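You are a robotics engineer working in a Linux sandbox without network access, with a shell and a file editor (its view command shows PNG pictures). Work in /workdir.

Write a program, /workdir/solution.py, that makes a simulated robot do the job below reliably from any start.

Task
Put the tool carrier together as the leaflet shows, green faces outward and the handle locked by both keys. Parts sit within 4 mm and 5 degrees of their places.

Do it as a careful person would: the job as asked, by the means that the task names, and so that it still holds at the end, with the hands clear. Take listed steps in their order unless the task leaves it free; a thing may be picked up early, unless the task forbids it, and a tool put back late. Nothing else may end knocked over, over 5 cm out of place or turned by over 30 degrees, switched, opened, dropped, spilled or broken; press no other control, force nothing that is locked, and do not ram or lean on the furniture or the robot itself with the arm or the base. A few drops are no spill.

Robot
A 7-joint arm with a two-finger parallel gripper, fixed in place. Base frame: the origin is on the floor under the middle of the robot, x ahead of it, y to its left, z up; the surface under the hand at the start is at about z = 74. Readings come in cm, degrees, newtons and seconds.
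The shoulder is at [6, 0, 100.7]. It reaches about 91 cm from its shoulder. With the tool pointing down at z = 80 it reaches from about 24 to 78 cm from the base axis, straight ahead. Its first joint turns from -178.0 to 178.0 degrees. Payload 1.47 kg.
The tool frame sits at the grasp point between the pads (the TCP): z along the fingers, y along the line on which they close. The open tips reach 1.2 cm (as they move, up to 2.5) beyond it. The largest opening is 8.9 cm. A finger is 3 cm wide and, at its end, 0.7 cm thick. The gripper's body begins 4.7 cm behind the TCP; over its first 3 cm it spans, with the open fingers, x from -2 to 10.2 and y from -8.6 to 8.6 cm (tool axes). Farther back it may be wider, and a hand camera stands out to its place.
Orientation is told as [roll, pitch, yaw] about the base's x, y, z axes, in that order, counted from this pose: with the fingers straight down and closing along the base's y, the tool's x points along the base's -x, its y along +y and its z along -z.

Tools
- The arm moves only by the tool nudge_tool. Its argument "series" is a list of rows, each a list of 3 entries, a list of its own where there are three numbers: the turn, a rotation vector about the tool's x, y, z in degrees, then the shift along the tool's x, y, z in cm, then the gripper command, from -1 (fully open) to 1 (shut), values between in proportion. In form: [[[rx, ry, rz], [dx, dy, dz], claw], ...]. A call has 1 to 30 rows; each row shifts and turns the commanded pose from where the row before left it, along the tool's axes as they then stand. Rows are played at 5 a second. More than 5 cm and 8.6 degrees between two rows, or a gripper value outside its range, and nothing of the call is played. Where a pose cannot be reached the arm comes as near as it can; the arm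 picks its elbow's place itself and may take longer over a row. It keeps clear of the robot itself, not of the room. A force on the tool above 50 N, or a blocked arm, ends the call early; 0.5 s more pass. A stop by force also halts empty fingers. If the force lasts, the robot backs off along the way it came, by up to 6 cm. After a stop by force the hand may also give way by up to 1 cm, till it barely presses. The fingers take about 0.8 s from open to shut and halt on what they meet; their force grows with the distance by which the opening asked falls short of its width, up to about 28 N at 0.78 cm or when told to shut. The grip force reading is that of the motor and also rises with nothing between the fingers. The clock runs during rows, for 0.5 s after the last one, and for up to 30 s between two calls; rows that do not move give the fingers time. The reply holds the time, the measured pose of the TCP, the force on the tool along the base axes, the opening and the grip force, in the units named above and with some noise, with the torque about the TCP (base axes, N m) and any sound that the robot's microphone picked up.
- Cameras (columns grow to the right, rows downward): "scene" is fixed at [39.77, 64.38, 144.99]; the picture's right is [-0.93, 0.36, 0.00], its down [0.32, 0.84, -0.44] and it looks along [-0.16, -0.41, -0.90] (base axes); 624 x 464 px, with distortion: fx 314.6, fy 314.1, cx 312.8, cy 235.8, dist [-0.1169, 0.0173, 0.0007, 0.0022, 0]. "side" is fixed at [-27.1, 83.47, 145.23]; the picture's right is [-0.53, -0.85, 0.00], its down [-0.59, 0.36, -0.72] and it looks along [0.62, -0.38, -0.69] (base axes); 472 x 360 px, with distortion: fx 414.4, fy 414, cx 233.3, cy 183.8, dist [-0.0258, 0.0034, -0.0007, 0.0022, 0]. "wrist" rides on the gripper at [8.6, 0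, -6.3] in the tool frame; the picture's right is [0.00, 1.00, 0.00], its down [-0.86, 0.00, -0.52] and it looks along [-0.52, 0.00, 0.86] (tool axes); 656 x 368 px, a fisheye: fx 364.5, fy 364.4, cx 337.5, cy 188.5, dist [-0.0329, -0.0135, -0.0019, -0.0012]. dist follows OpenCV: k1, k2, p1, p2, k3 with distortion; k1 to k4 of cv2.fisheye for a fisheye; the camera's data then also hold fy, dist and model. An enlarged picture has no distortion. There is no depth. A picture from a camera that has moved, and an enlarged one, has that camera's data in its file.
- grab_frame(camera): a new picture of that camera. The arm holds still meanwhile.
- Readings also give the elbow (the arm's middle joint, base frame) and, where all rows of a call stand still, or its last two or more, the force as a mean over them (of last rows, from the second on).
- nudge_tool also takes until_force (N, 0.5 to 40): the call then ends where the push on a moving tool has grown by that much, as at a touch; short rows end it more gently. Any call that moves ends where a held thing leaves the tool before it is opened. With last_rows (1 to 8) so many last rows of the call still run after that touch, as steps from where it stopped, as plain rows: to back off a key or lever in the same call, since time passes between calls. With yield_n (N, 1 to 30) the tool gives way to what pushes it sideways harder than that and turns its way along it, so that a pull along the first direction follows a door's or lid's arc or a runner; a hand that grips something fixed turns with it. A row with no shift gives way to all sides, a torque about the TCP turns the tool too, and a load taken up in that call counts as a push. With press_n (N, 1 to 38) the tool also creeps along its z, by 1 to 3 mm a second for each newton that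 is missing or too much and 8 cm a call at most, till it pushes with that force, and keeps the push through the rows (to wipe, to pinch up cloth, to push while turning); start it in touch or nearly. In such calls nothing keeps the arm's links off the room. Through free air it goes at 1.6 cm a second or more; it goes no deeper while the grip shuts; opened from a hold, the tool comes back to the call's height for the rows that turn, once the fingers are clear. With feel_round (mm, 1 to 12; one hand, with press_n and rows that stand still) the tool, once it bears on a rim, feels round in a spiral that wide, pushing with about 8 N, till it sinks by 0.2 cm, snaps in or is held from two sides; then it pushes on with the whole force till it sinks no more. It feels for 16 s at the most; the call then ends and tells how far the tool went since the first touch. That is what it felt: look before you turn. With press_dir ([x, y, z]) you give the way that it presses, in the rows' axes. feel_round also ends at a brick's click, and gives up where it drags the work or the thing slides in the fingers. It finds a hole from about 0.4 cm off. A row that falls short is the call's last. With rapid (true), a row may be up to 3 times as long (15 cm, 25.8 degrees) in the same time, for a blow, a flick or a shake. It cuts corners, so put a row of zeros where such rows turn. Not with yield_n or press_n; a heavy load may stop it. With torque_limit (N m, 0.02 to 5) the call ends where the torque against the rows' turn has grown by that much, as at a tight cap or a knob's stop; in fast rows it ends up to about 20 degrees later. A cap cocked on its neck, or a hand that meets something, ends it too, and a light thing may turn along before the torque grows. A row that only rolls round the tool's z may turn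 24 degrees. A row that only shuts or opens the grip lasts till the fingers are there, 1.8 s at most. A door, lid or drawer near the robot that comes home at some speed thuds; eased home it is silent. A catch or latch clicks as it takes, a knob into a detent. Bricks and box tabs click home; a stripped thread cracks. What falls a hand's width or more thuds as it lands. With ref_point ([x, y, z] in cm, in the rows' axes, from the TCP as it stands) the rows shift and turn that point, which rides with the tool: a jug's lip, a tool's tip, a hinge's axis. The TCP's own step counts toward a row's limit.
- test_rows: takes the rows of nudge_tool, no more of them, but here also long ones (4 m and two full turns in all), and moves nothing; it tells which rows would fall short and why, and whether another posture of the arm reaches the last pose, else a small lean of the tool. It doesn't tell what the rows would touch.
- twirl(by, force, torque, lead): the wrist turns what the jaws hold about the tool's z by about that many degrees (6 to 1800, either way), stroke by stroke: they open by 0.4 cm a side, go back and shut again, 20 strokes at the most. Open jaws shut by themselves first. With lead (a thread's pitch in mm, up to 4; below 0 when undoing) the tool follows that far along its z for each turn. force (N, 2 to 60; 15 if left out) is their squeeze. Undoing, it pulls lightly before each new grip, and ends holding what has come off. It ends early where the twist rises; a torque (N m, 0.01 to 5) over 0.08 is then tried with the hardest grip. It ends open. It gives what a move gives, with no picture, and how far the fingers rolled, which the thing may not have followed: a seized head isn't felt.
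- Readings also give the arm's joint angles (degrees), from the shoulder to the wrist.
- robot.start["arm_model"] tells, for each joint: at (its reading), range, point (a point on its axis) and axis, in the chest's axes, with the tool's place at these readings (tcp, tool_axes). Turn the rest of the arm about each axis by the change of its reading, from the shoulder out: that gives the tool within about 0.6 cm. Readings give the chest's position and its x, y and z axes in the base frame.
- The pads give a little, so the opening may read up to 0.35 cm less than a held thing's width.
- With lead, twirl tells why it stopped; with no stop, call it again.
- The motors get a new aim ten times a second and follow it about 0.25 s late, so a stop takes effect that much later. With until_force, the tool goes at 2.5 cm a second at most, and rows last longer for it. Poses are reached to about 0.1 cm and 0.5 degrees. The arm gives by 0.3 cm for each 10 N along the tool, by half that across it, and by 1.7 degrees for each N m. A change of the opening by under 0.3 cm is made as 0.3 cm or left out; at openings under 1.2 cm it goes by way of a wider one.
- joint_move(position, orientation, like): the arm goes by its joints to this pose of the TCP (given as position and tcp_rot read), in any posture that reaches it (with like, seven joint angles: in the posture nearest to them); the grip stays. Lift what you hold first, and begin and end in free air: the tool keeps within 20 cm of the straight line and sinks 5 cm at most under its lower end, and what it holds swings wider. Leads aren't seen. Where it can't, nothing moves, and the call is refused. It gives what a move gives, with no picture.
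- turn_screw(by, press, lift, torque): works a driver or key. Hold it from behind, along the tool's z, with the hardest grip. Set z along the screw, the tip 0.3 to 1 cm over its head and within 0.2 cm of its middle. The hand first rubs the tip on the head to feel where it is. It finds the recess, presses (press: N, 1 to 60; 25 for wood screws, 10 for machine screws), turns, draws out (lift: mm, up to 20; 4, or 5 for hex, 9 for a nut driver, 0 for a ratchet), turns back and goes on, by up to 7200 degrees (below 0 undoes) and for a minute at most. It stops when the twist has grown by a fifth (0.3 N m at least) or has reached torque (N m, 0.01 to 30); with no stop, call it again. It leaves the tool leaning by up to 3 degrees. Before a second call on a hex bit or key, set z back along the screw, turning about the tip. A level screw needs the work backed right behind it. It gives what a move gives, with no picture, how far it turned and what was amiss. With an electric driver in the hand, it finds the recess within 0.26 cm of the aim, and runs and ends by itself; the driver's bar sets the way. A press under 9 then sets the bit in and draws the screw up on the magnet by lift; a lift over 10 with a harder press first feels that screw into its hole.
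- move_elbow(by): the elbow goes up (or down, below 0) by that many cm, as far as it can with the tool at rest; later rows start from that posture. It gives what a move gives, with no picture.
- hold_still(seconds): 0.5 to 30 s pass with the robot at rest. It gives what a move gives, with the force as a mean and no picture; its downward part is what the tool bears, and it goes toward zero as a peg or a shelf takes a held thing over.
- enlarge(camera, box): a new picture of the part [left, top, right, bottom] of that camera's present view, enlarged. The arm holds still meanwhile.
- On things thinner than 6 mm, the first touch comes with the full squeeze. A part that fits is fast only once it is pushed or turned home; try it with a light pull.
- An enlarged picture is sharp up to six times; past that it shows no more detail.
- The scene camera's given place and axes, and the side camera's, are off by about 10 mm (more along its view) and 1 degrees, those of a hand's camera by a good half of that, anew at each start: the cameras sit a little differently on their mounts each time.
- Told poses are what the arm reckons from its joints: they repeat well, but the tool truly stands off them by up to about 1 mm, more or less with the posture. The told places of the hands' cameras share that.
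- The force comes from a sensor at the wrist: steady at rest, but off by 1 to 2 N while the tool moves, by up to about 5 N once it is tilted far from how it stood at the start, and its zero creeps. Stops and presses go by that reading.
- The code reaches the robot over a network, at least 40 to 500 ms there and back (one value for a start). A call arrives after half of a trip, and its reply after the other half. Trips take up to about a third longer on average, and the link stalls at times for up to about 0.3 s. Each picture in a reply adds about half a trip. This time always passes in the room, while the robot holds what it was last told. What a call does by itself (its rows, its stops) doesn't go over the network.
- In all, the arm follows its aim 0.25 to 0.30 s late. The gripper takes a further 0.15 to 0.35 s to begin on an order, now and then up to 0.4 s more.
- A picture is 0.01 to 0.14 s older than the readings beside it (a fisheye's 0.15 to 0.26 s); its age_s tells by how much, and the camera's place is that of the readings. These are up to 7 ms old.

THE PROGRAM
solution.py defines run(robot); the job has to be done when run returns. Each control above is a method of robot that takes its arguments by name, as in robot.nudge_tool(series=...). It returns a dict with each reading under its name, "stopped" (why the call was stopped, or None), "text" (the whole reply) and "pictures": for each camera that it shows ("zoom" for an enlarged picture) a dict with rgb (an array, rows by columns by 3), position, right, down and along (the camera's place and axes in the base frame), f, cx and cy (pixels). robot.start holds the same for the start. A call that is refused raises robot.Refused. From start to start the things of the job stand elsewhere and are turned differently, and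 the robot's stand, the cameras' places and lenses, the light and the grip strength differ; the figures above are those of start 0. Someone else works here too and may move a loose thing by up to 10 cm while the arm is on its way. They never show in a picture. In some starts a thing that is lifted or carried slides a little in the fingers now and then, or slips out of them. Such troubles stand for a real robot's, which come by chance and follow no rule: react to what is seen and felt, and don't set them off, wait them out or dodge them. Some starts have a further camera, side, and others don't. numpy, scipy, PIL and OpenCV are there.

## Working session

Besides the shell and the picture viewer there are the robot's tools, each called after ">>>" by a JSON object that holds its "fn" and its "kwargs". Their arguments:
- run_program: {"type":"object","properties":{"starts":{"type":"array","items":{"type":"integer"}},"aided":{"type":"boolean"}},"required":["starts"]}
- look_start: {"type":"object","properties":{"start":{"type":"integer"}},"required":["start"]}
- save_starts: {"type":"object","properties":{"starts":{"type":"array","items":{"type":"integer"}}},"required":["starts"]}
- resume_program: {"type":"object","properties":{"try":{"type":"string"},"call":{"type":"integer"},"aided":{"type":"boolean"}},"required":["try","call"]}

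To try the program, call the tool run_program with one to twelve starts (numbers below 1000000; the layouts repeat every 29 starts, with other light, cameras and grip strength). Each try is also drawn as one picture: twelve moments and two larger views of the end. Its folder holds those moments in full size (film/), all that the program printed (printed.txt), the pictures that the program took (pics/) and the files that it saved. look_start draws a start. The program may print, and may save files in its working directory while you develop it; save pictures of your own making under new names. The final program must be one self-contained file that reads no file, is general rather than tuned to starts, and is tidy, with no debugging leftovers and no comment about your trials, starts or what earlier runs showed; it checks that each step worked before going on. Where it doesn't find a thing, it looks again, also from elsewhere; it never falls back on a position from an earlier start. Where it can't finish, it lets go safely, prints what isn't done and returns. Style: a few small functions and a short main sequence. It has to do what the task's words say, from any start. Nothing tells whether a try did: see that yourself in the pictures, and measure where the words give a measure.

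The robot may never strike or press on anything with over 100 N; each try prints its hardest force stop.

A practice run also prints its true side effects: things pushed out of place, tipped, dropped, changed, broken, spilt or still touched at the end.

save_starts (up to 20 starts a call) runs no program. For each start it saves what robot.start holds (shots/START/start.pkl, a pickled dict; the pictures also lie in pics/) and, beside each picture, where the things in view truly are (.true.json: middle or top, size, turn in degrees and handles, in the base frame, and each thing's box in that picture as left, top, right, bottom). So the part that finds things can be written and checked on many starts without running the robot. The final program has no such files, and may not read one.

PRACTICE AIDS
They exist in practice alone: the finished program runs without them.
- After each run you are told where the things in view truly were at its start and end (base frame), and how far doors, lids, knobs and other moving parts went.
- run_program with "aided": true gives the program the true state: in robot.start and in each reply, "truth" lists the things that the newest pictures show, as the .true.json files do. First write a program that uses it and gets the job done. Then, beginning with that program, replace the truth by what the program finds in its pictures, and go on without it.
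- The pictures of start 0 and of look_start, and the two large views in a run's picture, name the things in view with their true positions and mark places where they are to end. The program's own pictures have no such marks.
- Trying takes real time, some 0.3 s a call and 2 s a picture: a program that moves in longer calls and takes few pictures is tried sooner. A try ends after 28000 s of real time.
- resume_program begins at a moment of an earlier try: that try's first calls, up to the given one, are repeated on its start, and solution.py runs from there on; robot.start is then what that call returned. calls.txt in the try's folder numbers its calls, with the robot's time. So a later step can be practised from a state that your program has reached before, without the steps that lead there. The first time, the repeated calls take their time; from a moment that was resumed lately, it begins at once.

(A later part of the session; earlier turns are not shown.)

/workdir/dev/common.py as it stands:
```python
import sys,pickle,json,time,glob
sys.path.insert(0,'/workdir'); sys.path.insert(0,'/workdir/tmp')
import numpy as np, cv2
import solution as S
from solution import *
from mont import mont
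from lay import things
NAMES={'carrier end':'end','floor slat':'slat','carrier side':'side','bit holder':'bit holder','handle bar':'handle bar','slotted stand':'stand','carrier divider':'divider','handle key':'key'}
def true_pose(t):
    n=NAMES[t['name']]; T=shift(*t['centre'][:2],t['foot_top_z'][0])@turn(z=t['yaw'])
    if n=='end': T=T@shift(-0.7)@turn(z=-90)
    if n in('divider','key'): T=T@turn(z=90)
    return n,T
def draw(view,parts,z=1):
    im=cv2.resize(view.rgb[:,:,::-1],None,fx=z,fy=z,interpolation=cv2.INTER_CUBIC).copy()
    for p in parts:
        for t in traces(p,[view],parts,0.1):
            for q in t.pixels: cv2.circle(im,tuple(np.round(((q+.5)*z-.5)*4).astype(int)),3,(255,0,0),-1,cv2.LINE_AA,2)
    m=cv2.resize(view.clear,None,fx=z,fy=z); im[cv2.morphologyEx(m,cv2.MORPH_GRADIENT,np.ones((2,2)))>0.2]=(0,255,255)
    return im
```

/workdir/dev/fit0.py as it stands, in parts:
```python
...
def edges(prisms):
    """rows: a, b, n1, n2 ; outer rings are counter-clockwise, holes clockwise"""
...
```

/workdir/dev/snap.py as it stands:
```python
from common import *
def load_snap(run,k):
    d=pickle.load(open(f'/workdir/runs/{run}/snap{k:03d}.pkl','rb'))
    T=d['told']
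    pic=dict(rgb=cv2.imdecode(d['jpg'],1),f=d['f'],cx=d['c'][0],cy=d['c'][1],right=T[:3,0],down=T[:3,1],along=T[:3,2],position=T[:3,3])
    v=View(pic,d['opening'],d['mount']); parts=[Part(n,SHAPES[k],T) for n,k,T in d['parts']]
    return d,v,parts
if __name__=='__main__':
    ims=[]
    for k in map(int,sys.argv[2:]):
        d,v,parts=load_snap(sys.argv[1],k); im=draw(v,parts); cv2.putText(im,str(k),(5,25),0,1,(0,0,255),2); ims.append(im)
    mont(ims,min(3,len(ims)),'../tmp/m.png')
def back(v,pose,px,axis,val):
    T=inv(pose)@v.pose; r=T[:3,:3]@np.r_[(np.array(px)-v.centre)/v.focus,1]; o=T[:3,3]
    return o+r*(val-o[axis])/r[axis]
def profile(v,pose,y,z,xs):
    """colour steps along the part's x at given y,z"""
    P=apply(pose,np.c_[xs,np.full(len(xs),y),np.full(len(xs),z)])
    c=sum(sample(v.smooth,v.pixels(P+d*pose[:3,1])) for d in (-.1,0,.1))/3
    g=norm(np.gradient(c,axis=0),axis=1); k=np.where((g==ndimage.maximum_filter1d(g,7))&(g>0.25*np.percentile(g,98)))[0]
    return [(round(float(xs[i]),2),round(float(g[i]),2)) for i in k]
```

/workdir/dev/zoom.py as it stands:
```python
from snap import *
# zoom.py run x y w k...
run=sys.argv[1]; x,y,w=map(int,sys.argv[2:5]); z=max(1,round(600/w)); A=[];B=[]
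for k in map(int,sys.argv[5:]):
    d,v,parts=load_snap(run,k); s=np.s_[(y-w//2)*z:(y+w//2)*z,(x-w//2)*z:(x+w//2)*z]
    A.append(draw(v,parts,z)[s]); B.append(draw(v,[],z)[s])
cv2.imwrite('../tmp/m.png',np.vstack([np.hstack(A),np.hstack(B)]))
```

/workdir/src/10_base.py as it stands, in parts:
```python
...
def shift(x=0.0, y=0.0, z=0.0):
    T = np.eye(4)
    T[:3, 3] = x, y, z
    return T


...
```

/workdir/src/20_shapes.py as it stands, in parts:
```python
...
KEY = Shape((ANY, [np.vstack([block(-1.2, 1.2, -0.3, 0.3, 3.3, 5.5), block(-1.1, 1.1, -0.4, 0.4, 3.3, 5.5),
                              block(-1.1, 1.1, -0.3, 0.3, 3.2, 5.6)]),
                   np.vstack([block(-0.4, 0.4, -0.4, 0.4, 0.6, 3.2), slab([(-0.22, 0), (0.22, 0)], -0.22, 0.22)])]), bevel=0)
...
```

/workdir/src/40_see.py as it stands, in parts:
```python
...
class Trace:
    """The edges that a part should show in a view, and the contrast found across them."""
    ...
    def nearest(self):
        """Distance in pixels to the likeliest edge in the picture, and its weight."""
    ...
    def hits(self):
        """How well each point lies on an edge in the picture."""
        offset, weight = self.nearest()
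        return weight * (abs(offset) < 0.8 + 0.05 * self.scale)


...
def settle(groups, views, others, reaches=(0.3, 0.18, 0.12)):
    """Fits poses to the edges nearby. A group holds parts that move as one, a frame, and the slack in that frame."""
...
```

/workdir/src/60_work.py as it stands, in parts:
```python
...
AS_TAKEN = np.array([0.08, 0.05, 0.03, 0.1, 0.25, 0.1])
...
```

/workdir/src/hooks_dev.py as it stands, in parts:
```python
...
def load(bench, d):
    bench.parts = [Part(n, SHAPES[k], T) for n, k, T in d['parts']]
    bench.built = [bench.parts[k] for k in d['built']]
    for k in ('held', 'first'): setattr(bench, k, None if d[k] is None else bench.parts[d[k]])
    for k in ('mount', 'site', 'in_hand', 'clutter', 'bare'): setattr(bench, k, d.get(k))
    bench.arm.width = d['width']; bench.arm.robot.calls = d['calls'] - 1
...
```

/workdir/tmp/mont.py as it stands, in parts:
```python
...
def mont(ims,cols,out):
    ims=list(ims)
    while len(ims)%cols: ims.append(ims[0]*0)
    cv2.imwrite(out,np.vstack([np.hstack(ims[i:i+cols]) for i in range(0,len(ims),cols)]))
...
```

```bash
cd /workdir/dev; python3 snap.py 025_start4 8 9 10; grep -v "   go" ../runs/025_start4/log.txt | cut -c1-170 | sed -n 1,60p
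```

```text
   elbow [-30.2, 11.4, 22.6, 92.3, -6.7, 46.2, 4.2]
   elbow [32.0, -2.6, 0.6, 94.9, -13.9, 87.3, 88.4]
detect side [(0.86), (0.87)]
detect end [(0.83), (0.82)]
detect stand [(0.79)]
detect slat [(0.83), (0.88), (0.88)]
detect handle bar [(0.84)]
detect bit holder [(0.86)]
mount [-0.16 -0.32 -0.17  0.11  0.28 -0.14] 14
site 3.13 8.53 [ 54.8  -16.46] 51.36 1
site 3.48 11.12 [ 56.43 -16.31] 72.08 1
ends [((8.5), (0.0)), ((11.1), (0.0))]
pick slat 0.00 [3.18 0.   2.89] -4.00 5.00 0 [-24.44  38.04  76.89   2.58  -0.18   4.  ]
  sight slat 0.87 [-0.03  0.08 -0.   -0.    0.   -0.04] #1
  grip 3.00 [-0.3  0.   0.2] [-0.04 -0.06  0.01 -0.01  0.   -0.19]
   refit slat 105.00 95.41 [ 0.04  0.01 -0.08 -0.   -0.78 -0.02]
  measure 0.78 [ 0.   -0.    0.    0.01 -0.02  0.08] carrier  #2
   truth floor slat [ 0.02 -0.05 -0.03] tilt 0 z [-0.02 -0.05]
   STOP 47 stopped in row 5: the force on the tool changed by as much a
  lower [-0.06 -0.03  0.08 -0.1  -0.02  0.21] [-0.1  0.2  0.3]
== state 0 call 50 cpu 19
pick end 0.00 [ 0.    0.   13.53] 0.00 3.40 0 [-9.79 53.3  87.52 78.59  0.01  0.  ]
  sight end 0.85 [ 0.    0.    0.    0.01 -0.   -0.09] #3
  grip 1.40 [-0.5  0.3  0.2] [ 0.03  0.03 -0.07 -0.21 -0.01 -0.3 ]
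   refit end 398.31 400.18 [-0.03 -0.   -0.03 -0.    0.19  0.  ]
  measure 0.85 [-0.1  -0.05 -0.01  0.13 -0.14  0.02] carrier  #4
   truth carrier end [0.01 0.05 0.01] tilt 0 z [0.02 0.  ]
   STOP 61 stopped in row 5: the force on the tool changed by as much a
  lower [ 0.   -0.01  0.09  0.04  0.13 -0.18] [-0.1 -0.2  0.3]
   refit end 535.69 538.49 [ 0.   -0.01 -0.   -0.    0.   -0.05]
  inspect end 0.82 moved [-0.01  0.02 -0.02  0.04  0.02 -0.25] off [-0.  0.  0.  0. -0. -0.] #5
== state 1 call 68 cpu 19
pick end 0.00 [ 0.    0.   13.53] 0.00 3.40 0 [ 28.64  56.55  87.54 -12.85   0.01  -0.01]
  sight end 0.81 [0.01 0.04 0.   0.   0.   0.08] #6
  grip 1.40 [-0.3 -0.3  0.2] [ 0.05 -0.03  0.02  0.19 -0.11  0.08]
   refit end 337.26 402.59 [-0.21  0.04  0.67 -0.05  0.67 -0.06]
   refit end 0 0 [ 0. -0.  0. -0. -0. -0.]
  measure 0.86 [-0.17  0.05  0.68 -0.07  0.89  0.  ] carrier [ 0.  0.  0. -0.  0. -0.] #7
   truth carrier end [ 0.11 -0.01  0.22] tilt 1 z [0.23 0.3 ]
  lower [ 0.06 -0.03 -0.03 -0.2  -0.18 -0.01] [-0.4  0.  -1.1]
   refit end 1091.69 1089.89 [ 0.  0.  0.  0. -0. -0.]
  inspect end 0.84 moved [ 0.02  0.02  0.07 -0.    0.01  0.08] off [-0.   -0.2   0.    0.04  0.03  0.24]
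  inspect end 0.80 moved [-0.07 -0.12  0.09 -0.14  0.   -0.06] off [ 0.   -0.2   0.03 -0.18 -0.02  0.1 ] #8
== state 2 call 86 cpu 20
pick slat 0.16 [3.18 0.   2.89] -4.00 5.00 0 [  7.79  31.92  76.89 -24.47   1.66   3.64]
  sight slat 0.87 [-0.01  0.09 -0.   -0.    0.    0.06] #9
  grip 3.00 [-0.1  0.1 -0.2] [ 0.02  0.02 -0.01 -0.01  0.1  -0.13]
   refit slat 47.19 56.20 [-0.24  0.04 -0.64 -0.   -6.93 -0.01]
   refit end 257.62 257.17 [ 0.   -0.02  0.    0.   -0.   -0.09]
  measure 0.53 [-0.23 -0.01 -0.63 -0.   -7.02  0.01] carrier [ 0.03  0.04 -0.06 -0.   -0.01  0.  ] #10
   truth floor slat [ 0.23  0.24 -0.34] tilt 2 z [ 0.41 -1.18]
   STOP 96 stopped in row 27: the force on the tool changed by as much 
0, in do_step
    drop_in(bench, step)
    ~~~~~~~^^^^^^^^^^^^^
  File "solution.py", line 1259, in drop_in
    bring(bench, shift(z=low + 0.8) @ seat(bench, step) @ flip, 0.5, until_force=4)
    ~~~~~^^^^^^^^^^^^^^^^^^^^^^^^^^^^^^^^^^^^^^^^^^^^^^^^^^^^^^^^^^^^^^^^^^^^^^^^^^
  File "solution.py", line 1073, in bring
    bench.moved(bench.arm.go(pose @ inv(bench.in_hand), step, **guard))
```

View /workdir/tmp/m.png

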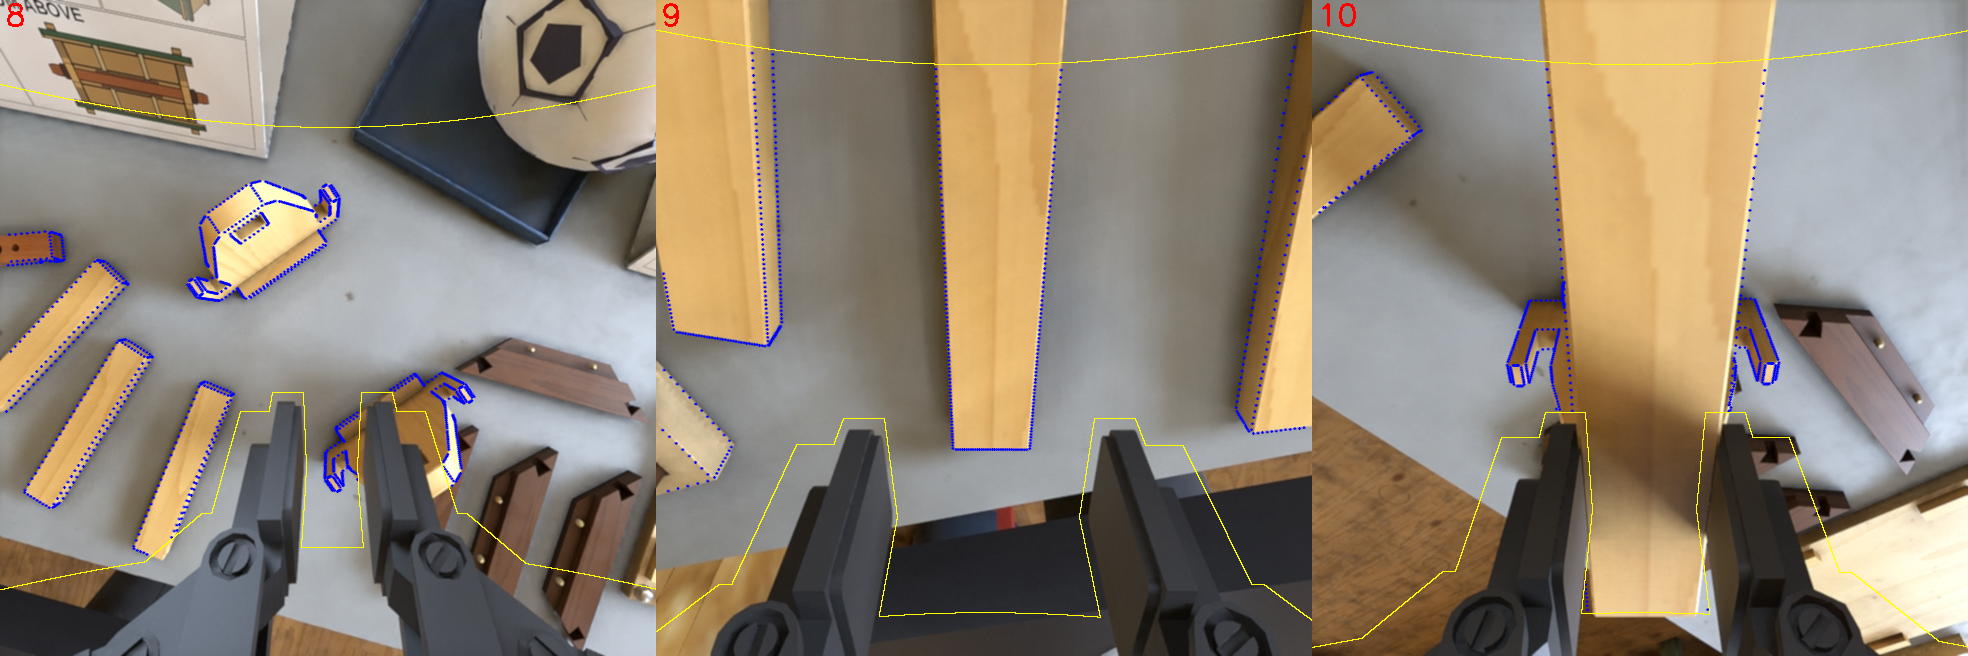

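```bash
cd /workdir/dev; cat > t1.py <<'E'
from snap import *
ims=[]
for k in (2,10):
    d,v,parts=load_snap('025_start4',k)
    ims.append(draw(v,[]))
mont(ims,2,'../tmp/m.png')
log=pickle.load(open('../runs/025_start4/calls.pkl','rb'))
for i,(k,a,r) in enumerate(log):
    if 70<=i<=96:
        t=[t for t in r.get('truth',[]) if t['centre'][2]>75 and t['name'] in('floor slat',) or t['name']=='carrier end' and t['centre'][2]>81.6]
        print(i+1,k,len(a.get('series',[])),r.get('time'),r.get('position'),r.get('opening'),r.get('grasp_force'),[ (x['centre'],x['tilt'],x['foot_top_z'],x['yaw']) for x in t][:1] if k=='enlarge' else '')
print(log[93][2]['truth'][0])
E
python3 t1.py
```

```text
71 nudge_tool 3 180.5 [55.58, 27.05, 92.1] 3.36 0.0 
72 nudge_tool 11 183.6 [55.66, 27.11, 87.49] 3.36 0.2 
73 nudge_tool 1 185.3 [55.67, 27.11, 87.52] 1.4 28.0 
74 nudge_tool 5 187.3 [55.69, 27.1, 89.97] 1.4 28.0 
75 nudge_tool 18 191.8 [60.89, -8.99, 89.97] 1.4 27.6 
76 enlarge 0 None None None None [([60.4, -9.5, 83.5], 1, [75.9, 91.1], -129.0)]
77 nudge_tool 3 194.1 [61.09, -9.13, 89.18] 1.4 27.9 
78 nudge_tool 2 195.5 [61.06, -9.12, 88.56] 1.4 28.2 
79 nudge_tool 5 197.4 [61.07, -9.13, 88.08] 1.4 27.5 
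80 nudge_tool 1 198.9 [61.08, -9.14, 88.11] 1.96 0.0 
81 nudge_tool 3 200.4 [61.06, -9.13, 90.13] 1.96 0.1 
82 nudge_tool 3 201.9 [61.1, -9.16, 93.15] 1.96 0.0 
83 nudge_tool 13 205.5 [57.68, -20.01, 102.28] 1.96 0.0 
84 enlarge 0 None None None None []
85 nudge_tool 18 210.6 [52.05, -17.2, 100.29] 1.96 0.0 
86 enlarge 0 None None None None []
87 nudge_tool 20 216.6 [37.55, 4.35, 83.02] 4.96 0.0 
88 enlarge 0 None None None None []
89 nudge_tool 3 218.8 [37.63, 4.22, 78.5] 4.96 0.0 
90 nudge_tool 5 220.7 [37.62, 4.22, 76.89] 4.96 0.1 
91 nudge_tool 1 222.9 [37.62, 4.21, 76.9] 3.0 27.7 
92 nudge_tool 5 224.9 [37.6, 4.2, 79.4] 3.0 28.1 
93 nudge_tool 23 230.5 [52.96, -18.75, 94.09] 3.0 28.0 
94 enlarge 0 None None None None [([55.0, -16.3, 91.8], 2, [90.8, 92.7], 51.0)]
95 nudge_tool 2 232.5 [53.05, -18.65, 93.02] 3.0 28.2 
96 nudge_tool 27 238.8 [52.95, -18.79, 81.07] 3.0 27.9 
{'name': 'carrier end', 'centre': [60.5, -9.5, 81.5], 'size': [2.8, 13.6, 15.0], 'yaw': -129.0, 'tilt': 0, 'foot_top_z': [74.0, 89.0]}
```

View /workdir/tmp/m.png

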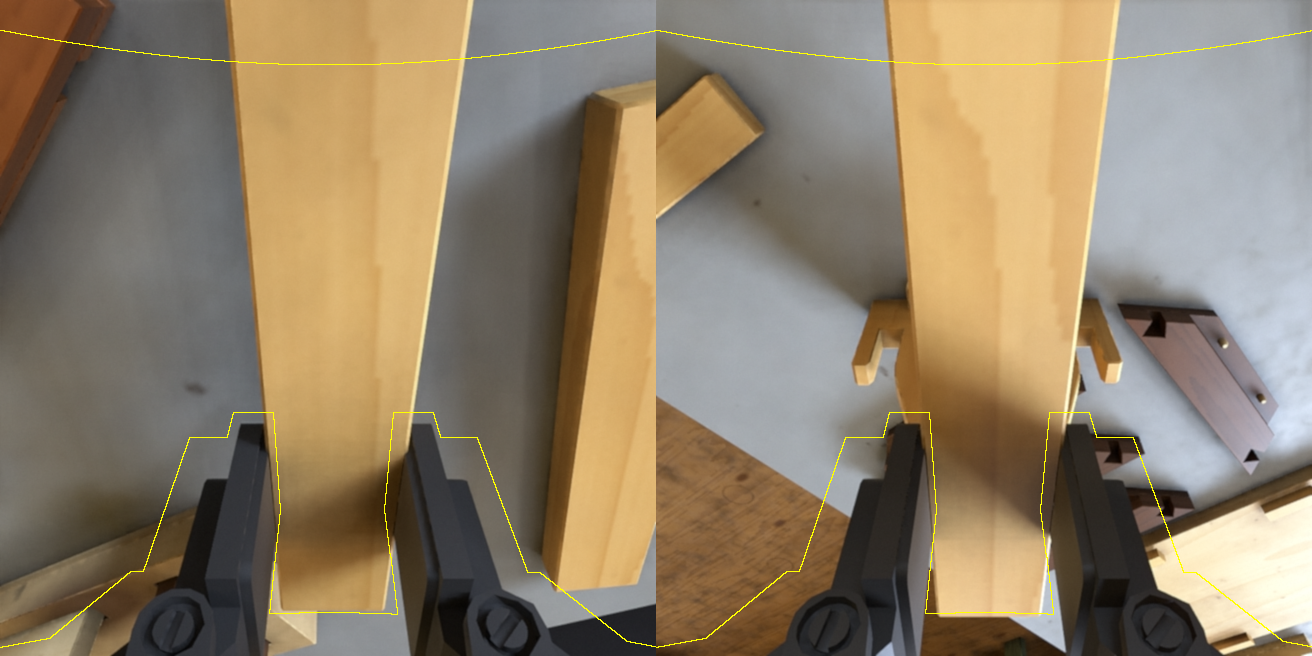

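```bash
cd /workdir/dev; sed -n '/state 10/,$p' ../runs/025_start5/log.txt | grep -v "   go\|refit end\|inspect [se]\|inspect d\|inspect bit" | cut -c1-190 | head -70
```

```text
== state 10 call 280 cpu 44
pick handle bar 11.57 [-13.57   0.     2.97] 55.00 3.80 0 [ 89.6   56.46  76.97 -40.41 -35.65 -41.88]
  sight handle bar 0.86 [-0.01 -0.01  0.   -0.   -0.    0.13] #42
  grip 1.80 [0.  0.  0.2] [ 0.02 -0.03 -0.05  0.   -0.1   0.07]
   refit handle bar 105.84 114.96 [ 0.13  0.   -0.1  -0.   -2.05  0.  ]
  measure 0.65 [-0.04  0.07 -0.   -0.01 -0.25  0.  ] carrier [-0.06  0.08 -0.01 -0.   -0.    0.11] #43
   truth handle bar [-0.1   0.01  0.06] tilt 1 z [-0.02  0.15]
  slide 21.50 (0, 0.07) [-0.11  0.03] [-0.11  0.03] [-0.01  0.03] [-0.01  0.03] -0.07
   refit handle bar 112.41 124.97 [ 0.21 -0.   -0.22 -0.   -0.84  0.  ]
  measure 0.77 [ 0.18  0.   -0.22  0.01 -1.03 -0.01] carrier [-0.01 -0.   -0.04 -0.   -0.01  0.09] #44
   truth handle bar [-0.13  0.05 -0.11] tilt 0 z [ 0.08 -0.19]
  slide 20.50 (0, 0.07) [-0.04  0.01] [-0.04  0.01] [-0.03  0.02] [-0.03  0.02] 0.10
   refit handle bar 121.99 108.87 [ 0.19 -0.   -0.11  0.   -1.15 -0.  ]
  measure 0.77 [ 0.    0.01  0.01  0.01 -0.39 -0.01] carrier [ 0.04 -0.01 -0.03  0.   -0.01  0.02] #45
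   truth handle bar [-0.13  0.07 -0.01] tilt 1 z [-0.04  0.01]
  slide 18.50 (0, 0.07) [-0.01 -0.01] [-0.01 -0.01] [0.01 0.02] [0.01 0.02] -0.28
   refit handle bar 126.22 126.71 [-0.11  0.    0.1   0.    0.05 -0.  ]
  measure 0.77 [ 0.01  0.01  0.01  0.01 -0.29 -0.01] carrier [ 0.03 -0.   -0.01  0.   -0.   -0.04] #46
   truth handle bar [-0.11  0.08  0.09] tilt 0 z [0.03 0.05]
  slide 15.00 (0, 0.07) [-0.   -0.02] [-0.   -0.02] [ 0.03 -0.08] [ 0.03 -0.08] -0.13
   refit handle bar 131.81 132.84 [-0.13  0.    0.1  -0.    0.41  0.  ]
  measure 0.78 [-0.03  0.    0.    0.01 -0.26 -0.  ] carrier [-0.01  0.01 -0.02  0.   -0.   -0.01] #47
   truth handle bar [-0.07  0.12  0.13] tilt 1 z [-0.15  0.3 ]
  slide 10.00 (0, 0.07) [ 0.02 -0.05] [ 0.02 -0.05] [0.   0.01] [0.   0.01] 0.01
   refit handle bar 116.42 124.51 [-0.03 -0.    0.03 -0.    0.24  0.  ]
  measure 0.71 [-0.01  0.    0.01  0.   -0.08 -0.  ] carrier [ 0.03 -0.02  0.02  0.01  0.01 -0.08] #48
   truth handle bar [-0.07  0.06  0.1 ] tilt 1 z [-0.18  0.27]
  slide 4.60 (0, 0.07) [ 0.   -0.02] [ 0.   -0.02] [0.02 0.02] [0.02 0.02] -0.14
   refit handle bar 106.68 97.62 [ 0.34 -0.   -0.27 -0.   -1.65  0.  ]
  measure 0.69 [ 0.02 -0.    0.01 -0.    0.48  0.  ] carrier [ 0.01 -0.03 -0.   -0.01  0.01 -0.04] #49
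   truth handle bar [-0.06  0.09  0.02] tilt 1 z [-0.16  0.19]
   STOP 309 stopped in row 14: the force on the tool changed by as much 
  slide 2.90 (0, 0.07) [0.04 0.12] [0.04 0.12] [-0.03 -0.1 ] [-0.03 -0.1 ] 0.30
   refit handle bar 102.84 60.87 [-0.6  -0.    0.63 -0.04 -3.9   0.02]
  measure 0.67 [ 0.01 -0.02  0.01  0.04  0.75 -0.02] carrier [ 0.87 -0.02  0.01 -0.    0.01  0.2 ] #50
   truth handle bar [-0.12 -0.    0.19] tilt 3 z [-0.23  0.62]
  slide 2.90 (0, 0.07) [ 0.01 -0.02] [ 0.01 -0.02] [0.01 0.07] [0.01 0.07] 1.71
   refit handle bar 104.25 80.57 [ 0.41 -0.01 -0.43 -0.02 -1.13  0.01]
  measure 0.65 [-0.   -0.01  0.    0.03  0.51 -0.02] carrier [ 0.29  0.02  0.08  0.    0.02 -0.03] #51
   truth handle bar [-0.08  0.07  0.07] tilt 2 z [-0.19  0.44]
  slide 2.90 (0.06, 0.05) [0.01 0.03] [0.01 0.03] [0.05 0.09] [0.05 0.09] 2.00
   refit handle bar 105.86 82.88 [ 0.39 -0.01 -0.41 -0.01 -1.03  0.01]
  measure 0.65 [-0.03 -0.   -0.    0.02  0.14 -0.01] carrier [ 0.27  0.01  0.03  0.    0.02 -0.03] #52
   truth handle bar [-0.07  0.09  0.07] tilt 2 z [-0.13  0.27]
  slide 2.90 (-0.06, 0.05) [-0.02  0.01] [-0.02  0.01] [-0.02  0.07] [-0.02  0.07] 1.41
   refit handle bar 107.96 109.90 [-0.02 -0.   -0.01  0.    0.41 -0.  ]
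  measure 0.66 [-0.05  0.03 -0.01  0.    0.1  -0.  ] carrier [ 0.32 -0.02  0.06  0.01  0.    0.01] #53
   truth handle bar [-0.14  0.09  0.08] tilt 1 z [-0.12  0.28]
  slide 2.90 (0, 0.15) [0.   0.03] [0.   0.03] [0.02 0.18] [0.02 0.18] 1.32
   refit handle bar 105.20 96.14 [ 0.32 -0.01 -0.34 -0.01 -1.35  0.01]
  measure 0.66 [ 0.03 -0.    0.01  0.01 -0.38 -0.01] carrier [ 0.39  0.02 -0.08 -0.01  0.02  0.06] #54
   truth handle bar [-0.11  0.08 -0.14] tilt 1 z [-0.28 -0.1 ]
  slide 2.90 (0, -0.02) [-0.02  0.1 ] [-0.02  0.1 ] [0.03 0.02] [0.03 0.02] 0.13
   refit handle bar 110.95 112.19 [-0.01  0.    0.    0.    0.05 -0.  ]
  measure 0.64 [-0.03  0.01  0.   -0.   -0.24  0.  ] carrier [-0.08 -0.02 -0.08 -0.01 -0.02 -0.02] #55
   truth handle bar [-0.07  0.09  0.01] tilt 0 z [-0.04 -0.04]
  slide 2.00 (0, -0.02) [0.05 0.04] [0.05 0.04] [-0.06  0.04] [-0.06  0.04] 1.71
   refit handle bar 111.86 112.06 [-0.07  0.    0.07  0.    0.12 -0.  ]
  measure 0.67 [ 0.02 -0.02  0.01  0.02  0.21 -0.01] carrier [ 0.11  0.01  0.01 -0.    0.03  0.02] #56
   truth handle bar [-0.12  0.05 -0.07] tilt 0 z [-0.06  0.03]
   STOP 330 stopped in row 6: the force on the tool changed by as much a
  slide 2.00 (0.12, 0.08) [0.09 0.07] [0.09 0.07] [0.05 0.05] [0.05 0.05] 0.72
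   refit handle bar 110.07 97.22 [ 0.33 -0.01 -0.35  0.01 -1.09 -0.  ]
  measure 0.66 [-0.01  0.01  0.   -0.01  0.09  0.01] carrier [-0.09  0.01  0.01  0.   -0.02  0.  ] #57
   truth handle bar [-0.08 -0.01 -0.05] tilt 0 z [-0.11  0.01]
  slide 2.00 (0.12, 0.08) [0.02 0.07] [0.02 0.07] [-0.01  0.06] [-0.01  0.06] 1.44
   refit handle bar 112.99 112.83 [-0.06  0.    0.06  0.    0.09 -0.  ]
  measure 0.68 [ 0.   -0.02  0.01  0.01  0.02 -0.01] carrier [ 0.01 -0.01  0.01 -0.01 -0.01  0.05] #58
   truth handle bar [-0.06  0.05 -0.06] tilt 0 z [-0.11  0.  ]
   STOP 336 stopped in row 5: the force on the tool changed by as much a
```

```bash
cd /workdir/dev; sed -n '/#58/,$p' ../runs/025_start5/log.txt | grep -v "   go\|refit end\|inspect [se]\|inspect d\|inspect bit\|refit handle\|truth handle" | cut -c1-190 | head -60; grep "^pick\|^site\|^ends" ../runs/025_start5/log.txt | cut -c1-120
```

```text
  measure 0.68 [ 0.   -0.02  0.01  0.01  0.02 -0.01] carrier [ 0.01 -0.01  0.01 -0.01 -0.01  0.05] #58
   STOP 336 stopped in row 5: the force on the tool changed by as much a
  slide 2.00 (-0.12, 0.08) [0.04 0.11] [0.04 0.11] [0.04 0.07] [0.04 0.07] 2.70
  measure 0.65 [-0.02  0.01  0.   -0.01 -0.1   0.  ] carrier [-0.    0.03 -0.03 -0.   -0.01  0.05] #59
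   STOP 339 stopped in row 9: the force on the tool changed by as much a
  slide 2.00 (0, 0.07) [0.02 0.07] [0.02 0.07] [0.03 0.05] [0.03 0.05] 2.99
  measure 0.69 [-0.    0.01  0.01  0.    0.1   0.  ] carrier [-0.03 -0.    0.   -0.01  0.    0.09] #60
  slide 2.90 (0.06, 0.05) [ 0.06 -0.16] [ 0.06 -0.16] [-0.05 -0.08] [-0.05 -0.08] 3.16
  measure 0.66 [-0.   -0.02  0.   -0.01  0.87  0.01] carrier [0.44 0.03 0.11 0.01 0.02 0.02] #61
  slide 2.90 (-0.06, 0.05) [ 0.01 -0.17] [ 0.01 -0.17] [-0.06 -0.  ] [-0.06 -0.  ] 1.78
  measure 0.62 [-0.    0.01  0.    0.    0.19 -0.  ] carrier [-0.08 -0.06  0.08 -0.    0.03  0.02] #62
  slide 2.00 (0, 0.15) [0.01 0.06] [0.01 0.06] [-0.07  0.19] [-0.07  0.19] 1.77
  measure 0.60 [ 0.   -0.02  0.01  0.02 -0.36 -0.01] carrier [-0.32 -0.   -0.09  0.    0.03  0.06] #63
  slide 1.00 (0, -0.02) [0.02 0.02] [0.02 0.02] [-0.01 -0.04] [-0.01 -0.04] -0.24
  measure 0.63 [-0.03  0.03 -0.   -0.01 -0.13  0.  ] carrier [-0.17 -0.01 -0.09  0.   -0.05 -0.07] #64
  slide 0.00 (0, -0.02) [ 0.03 -0.01] [ 0.03 -0.01] [ 0.04 -0.04] [ 0.04 -0.04] 0.00
  measure 0.65 [ 0.02  0.    0.01 -0.01 -0.01  0.01] carrier [ 0.02 -0.02 -0.    0.   -0.04 -0.01] #65
   elbow [35.3, 25.7, -8.1, 76.4, -2.1, 69.7, 34.1]
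  inspect handle bar 0.86 moved [-0.04 -0.02  0.12  0.13 -0.1   0.07] off [-0.05  0.04  0.03  0.14  0.28  0.17] #66
== state 11 call 362 cpu 55
pick key 0.92 [0.   0.   7.01] 0.00 1.70 0 [46.94 35.97 81.49 95.15  0.01  0.  ]
  sight key 0.59 [ 0.02 -0.02 -0.01 -0.04 -0.01  0.09] #67
  grip 0.79 [-0.4 -0.2  0. ] [-0.04 -0.01  0.06  0.16 -0.09  0.18]
   refit key 131.30 132.26 [ 0. -0.  0. -0. -0. -0.]
  measure 0.69 [ 0.05  0.12  0.01 -0.04  0.02  0.  ] carrier [-0.03  0.07 -0.05  0.01 -0.03 -0.01] #68
   refit key 113.63 125.23 [ 0.46 -0.01 -0.72 -0.01  0.19 -0.  ]
  measure 0.68 [ 0.5  -0.02 -0.71 -0.    0.24 -0.  ] carrier [ 0.03 -0.02 -0.    0.   -0.01  0.04] #69
   STOP 377 stopped in row 3: the force on the tool changed by as much a
  lower [-0.    0.01  3.99  0.04 -0.05 -0.25] [-0.4  0.2  0.4]
  wriggle [-0.08 -0.08  3.98 -0.06  0.15 -0.26] [-0.4 -0.1  4.8]
   STOP 379 stopped in row 3: the force on the tool changed by as much a
  lower [-0.07 -0.07  3.99  0.04 -0.05 -0.25] [-0.2 -0.1  0.9]
  wriggle [-0.01 -0.02  3.69  0.04 -0.05 -0.75] [-0.6 -0.1  0. ]
   STOP 381 stopped in row 22: the force on the tool changed by as much 
  lower [-0.04 -0.02  0.79  0.04 -0.05 -0.25] [-0.6 -0.3  0.7]
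   refit key 19.69 35.22 [-0.52  0.02  0.75 -0.    0.08  0.  ]
  measure 0.57 [-0.47  0.01  0.75 -0.    0.09  0.  ] carrier [-0.    0.18 -0.   -0.    0.   -0.74] #70
Traceback (most recent call last):
  File "solution.py", line 1381, in run
    do_step(bench, step); save(bench, step + 1)
    ~~~~~~~^^^^^^^^^^^^^
  File "solution.py", line 1330, in do_step
    drop_in(bench, step)
    ~~~~~~~^^^^^^^^^^^^^
  File "solution.py", line 1267, in drop_in
    raise Trouble(f"the {name} did not go in")
<run_path>.Trouble: the key did not go in

site 2.81 28.09 [61.35 27.93] 136.77 1
site 3.13 28.77 [59.51 24.86] 144.92 0
site 3.59 28.83 [61.55 30.76] 148.98 1
site 3.64 20.10 [58.19 27.51] 97.80 1
site 3.88 41.00 [62.93 28.13] 116.30 1
site 4.10 29.74 [58.56 23.31] 163.91 0
site 4.18 31.79 [59.21 31.83] 130.89 1
site 4.29 23.21 [55.97 31.37] 112.12 1
ends [((20.1), (0.0)), ((23.2), (0.0)), ((28.1), (0.0))]
pick slat 0.00 [3.18 0.   2.89] -4.00 5.00 0 [ 42.62  62.11  76.89 -76.05   3.88   0.96]
pick end 0.00 [ 0.    0.   13.53] 0.00 3.40 0 [ 64.41  55.92  87.53 165.14  -0.03   0.01]
pick end 0.00 [ 0.    0.   13.53] 0.00 3.40 0 [ 30.01  59.49  87.52 -74.89   0.01  -0.01]
pick slat 0.23 [3.18 0.   2.89] -4.00 5.00 0 [ 54.38  62.08  76.89 -92.93   3.99  -0.2 ]
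pick slat 0.67 [-3.18  0.    3.34] -4.00 5.00 0 [29.8  37.3  77.34 41.22 -2.64  3.01]
pick slat 0.70 [-3.18  0.    3.34] -4.00 5.00 0 [ 7.11 44.75 77.33 33.87 -2.23  3.32]
pick side 0.06 [1.44 0.   6.36] 10.00 3.20 0 [ 70.86  61.92  80.34 130.9    7.57   6.54]
pick side 0.28 [0.44 0.   6.36] 10.00 3.20 0 [ 85.28  55.15  80.34 -37.    -6.02  -7.98]
pick divider 1.57 [-3.06  0.    4.58] 25.00 2.80 0 [  65.6    36.8    79.08 -103.58  -24.3     5.87]
pick divider 1.51 [-3.06  0.    4.58] 25.00 2.80 0 [  64.12   41.45   79.07 -102.02  -24.45    5.21]
pick bit holder 0.01 [0.94 0.   3.  ] 10.00 4.40 0 [  46.84   52.09   77.   -110.91   -9.34    3.57]
pick handle bar 11.57 [-13.57   0.     2.97] 55.00 3.80 0 [ 89.6   56.46  76.97 -40.41 -35.65 -41.88]
pick key 0.92 [0.   0.   7.01] 0.00 1.70 0 [46.94 35.97 81.49 95.15  0.01  0.  ]
```

```bash
cd /workdir/dev; python3 zoom.py 025_start5 328 430 200 68 69 70
```

```text
(no output)
```

View /workdir/tmp/m.png

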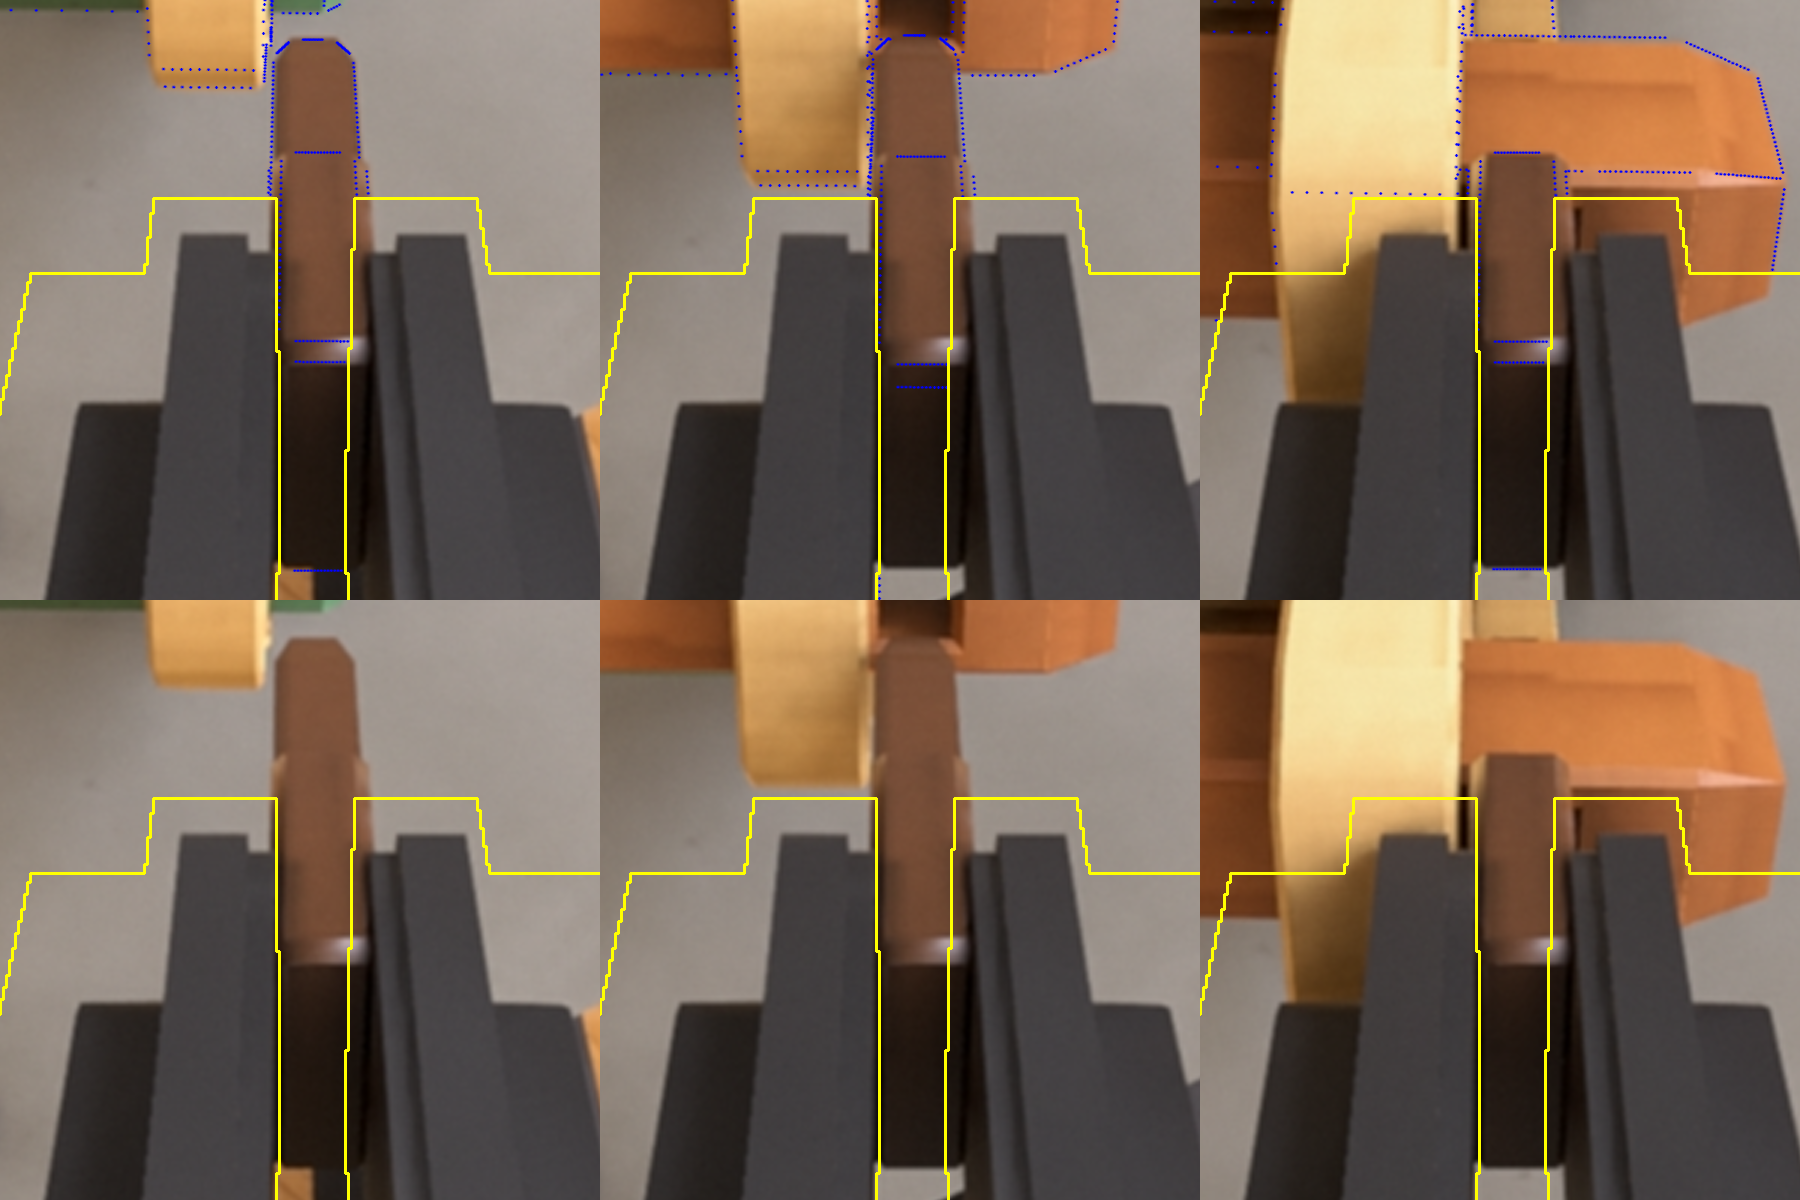

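```bash
cd /workdir/dev; cat t_ref.py; cat > t1.py <<'E'
from snap import *
d0,_,_=load_snap('025_start5',68)
d,v,parts=load_snap('025_start5',69)
key=parts[d['held']]
for ih in (d0['in_hand'],d['in_hand']):
    key.pose=v.tool@ih
    settle([([key],v.tool@shift(z=1.5),AS_TAKEN)],[v],parts)
    t=Trace(key,v,parts,0.2); off,w=t.nearest(); E=KEY.edges[t.index]
    g=np.r_[0,np.cumsum((abs(np.diff(E[:,1:],axis=0)).sum((1,2))>1e-3)|(np.diff(t.index)>3))]
    print(t.count,t.hits().sum())
    for k in np.unique(g):
        m=g==k; print('  ',E[m,0].mean(0).round(2),E[m,1][0].round(1),m.sum(),'rim',t.rim[m].mean().round(1),'w',w[m].mean().round(2),'off',np.median(off[m]).round(1),'hit',t.hits()[m].sum().round(1))
E
python3 t1.py
```

```text
from snap import *
d0,_,p0=load_snap('023_start0',22)
for k in (22,23,24):
    d,v,parts=load_snap('023_start0',k); h=parts[d['held']]
    for dv in ([0,0,0,0,0,0],[0,0,.5,0,0,0],[.4,0,0,0,0,0],[0,0,0,0,5,0],[-.3,0,-.6,0,-4,0],[0,0,-.3,0,0,0]):
        f=v.tool@shift(z=1.5); true=v.tool@d0['in_hand']; h.pose=f@twist(dv)@inv(f)@true
        refit([h],f,AS_TAKEN,[1,0,1,0,8,0],[v],parts); print(k,dv,S.LOG[-1][12:28],untwist(inv(f)@h.pose@inv(true)@f).round(2))
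222 129.7607487473637
   [-1.2 -0.3  4.4] [0. 0. 1.] 28 rim 0.0 w 0.4 off -3.9 hit 4.4
   [-1.2 -0.   3.3] [0. 1. 0.] 15 rim 1.0 w 0.01 off -1.0 hit 0.1
   [-1.2  -0.01  5.5 ] [0. 1. 0.] 14 rim 0.0 w 0.4 off -4.2 hit 2.8
   [-1.2   0.3   3.64] [0. 0. 1.] 7 rim 0.0 w 0.4 off 3.4 hit 0.8
   [-1.1 -0.4  3.6] [0. 0. 1.] 6 rim 1.0 w 1.0 off 0.0 hit 6.0
   [-1.1  -0.03  5.6 ] [0. 1. 0.] 13 rim 0.0 w 0.4 off -1.5 hit 5.2
   [-1.1   0.4   3.57] [0. 0. 1.] 5 rim 1.0 w 1.0 off -0.5 hit 5.0
   [-0.  -0.3  5.6] [1. 0. 0.] 28 rim 0.0 w 0.4 off -2.1 hit 11.2
   [ 1.1  -0.01  5.6 ] [0. 1. 0.] 14 rim 1.0 w 1.0 off 0.5 hit 14.0
   [-0.4  -0.4   1.78] [0. 0. 1.] 28 rim 1.0 w 1.0 off -0.1 hit 28.0
   [-0.4   0.4   1.51] [0. 0. 1.] 21 rim 1.0 w 1.0 off -0.5 hit 20.9
   [-0.31 -0.31  0.3 ] [ 0.3  0.3 -0.9] 15 rim 1.0 w 0.95 off -0.2 hit 14.3
   [-0.22 -0.    0.  ] [0. 1. 0.] 13 rim 1.0 w 1.0 off 0.3 hit 13.0
   [-0.31  0.31  0.3 ] [ 0.3 -0.3 -0.9] 15 rim 1.0 w 1.0 off -2.6 hit 4.0
213 132.71940422840416
   [-1.2 -0.3  4.4] [0. 0. 1.] 28 rim 0.0 w 0.4 off -3.2 hit 5.6
   [-1.2 -0.   3.3] [0. 1. 0.] 15 rim 1.0 w 0.01 off 1.4 hit 0.1
   [-1.2  -0.04  5.5 ] [0. 1. 0.] 12 rim 0.0 w 0.4 off 0.5 hit 4.8
   [-1.2   0.3   3.57] [0. 0. 1.] 5 rim 0.0 w 0.4 off 1.7 hit 2.0
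   [-1.1  -0.4   3.53] [0. 0. 1.] 4 rim 1.0 w 1.0 off 0.4 hit 4.0
   [-1.1  -0.04  5.6 ] [0. 1. 0.] 12 rim 0.0 w 0.4 off 8.1 hit 0.0
   [-1.1   0.4   3.53] [0. 0. 1.] 4 rim 1.0 w 1.0 off -2.4 hit 4.0
   [-0.  -0.3  5.6] [1. 0. 0.] 28 rim 0.0 w 0.4 off -2.0 hit 11.2
   [ 1.1  -0.01  5.6 ] [0. 1. 0.] 14 rim 1.0 w 1.0 off 0.5 hit 11.0
   [-0.4  -0.4   1.74] [0. 0. 1.] 27 rim 1.0 w 1.0 off 0.0 hit 27.0
   [-0.4   0.4   1.51] [0. 0. 1.] 21 rim 1.0 w 1.0 off -2.1 hit 21.0
   [-0.31 -0.31  0.3 ] [ 0.3  0.3 -0.9] 15 rim 1.0 w 0.93 off -0.5 hit 14.0
   [-0.22 -0.    0.  ] [0. 1. 0.] 13 rim 1.0 w 1.0 off -0.3 hit 13.0
   [-0.31  0.31  0.3 ] [ 0.3 -0.3 -0.9] 15 rim 1.0 w 1.0 off -1.7 hit 15.0
```

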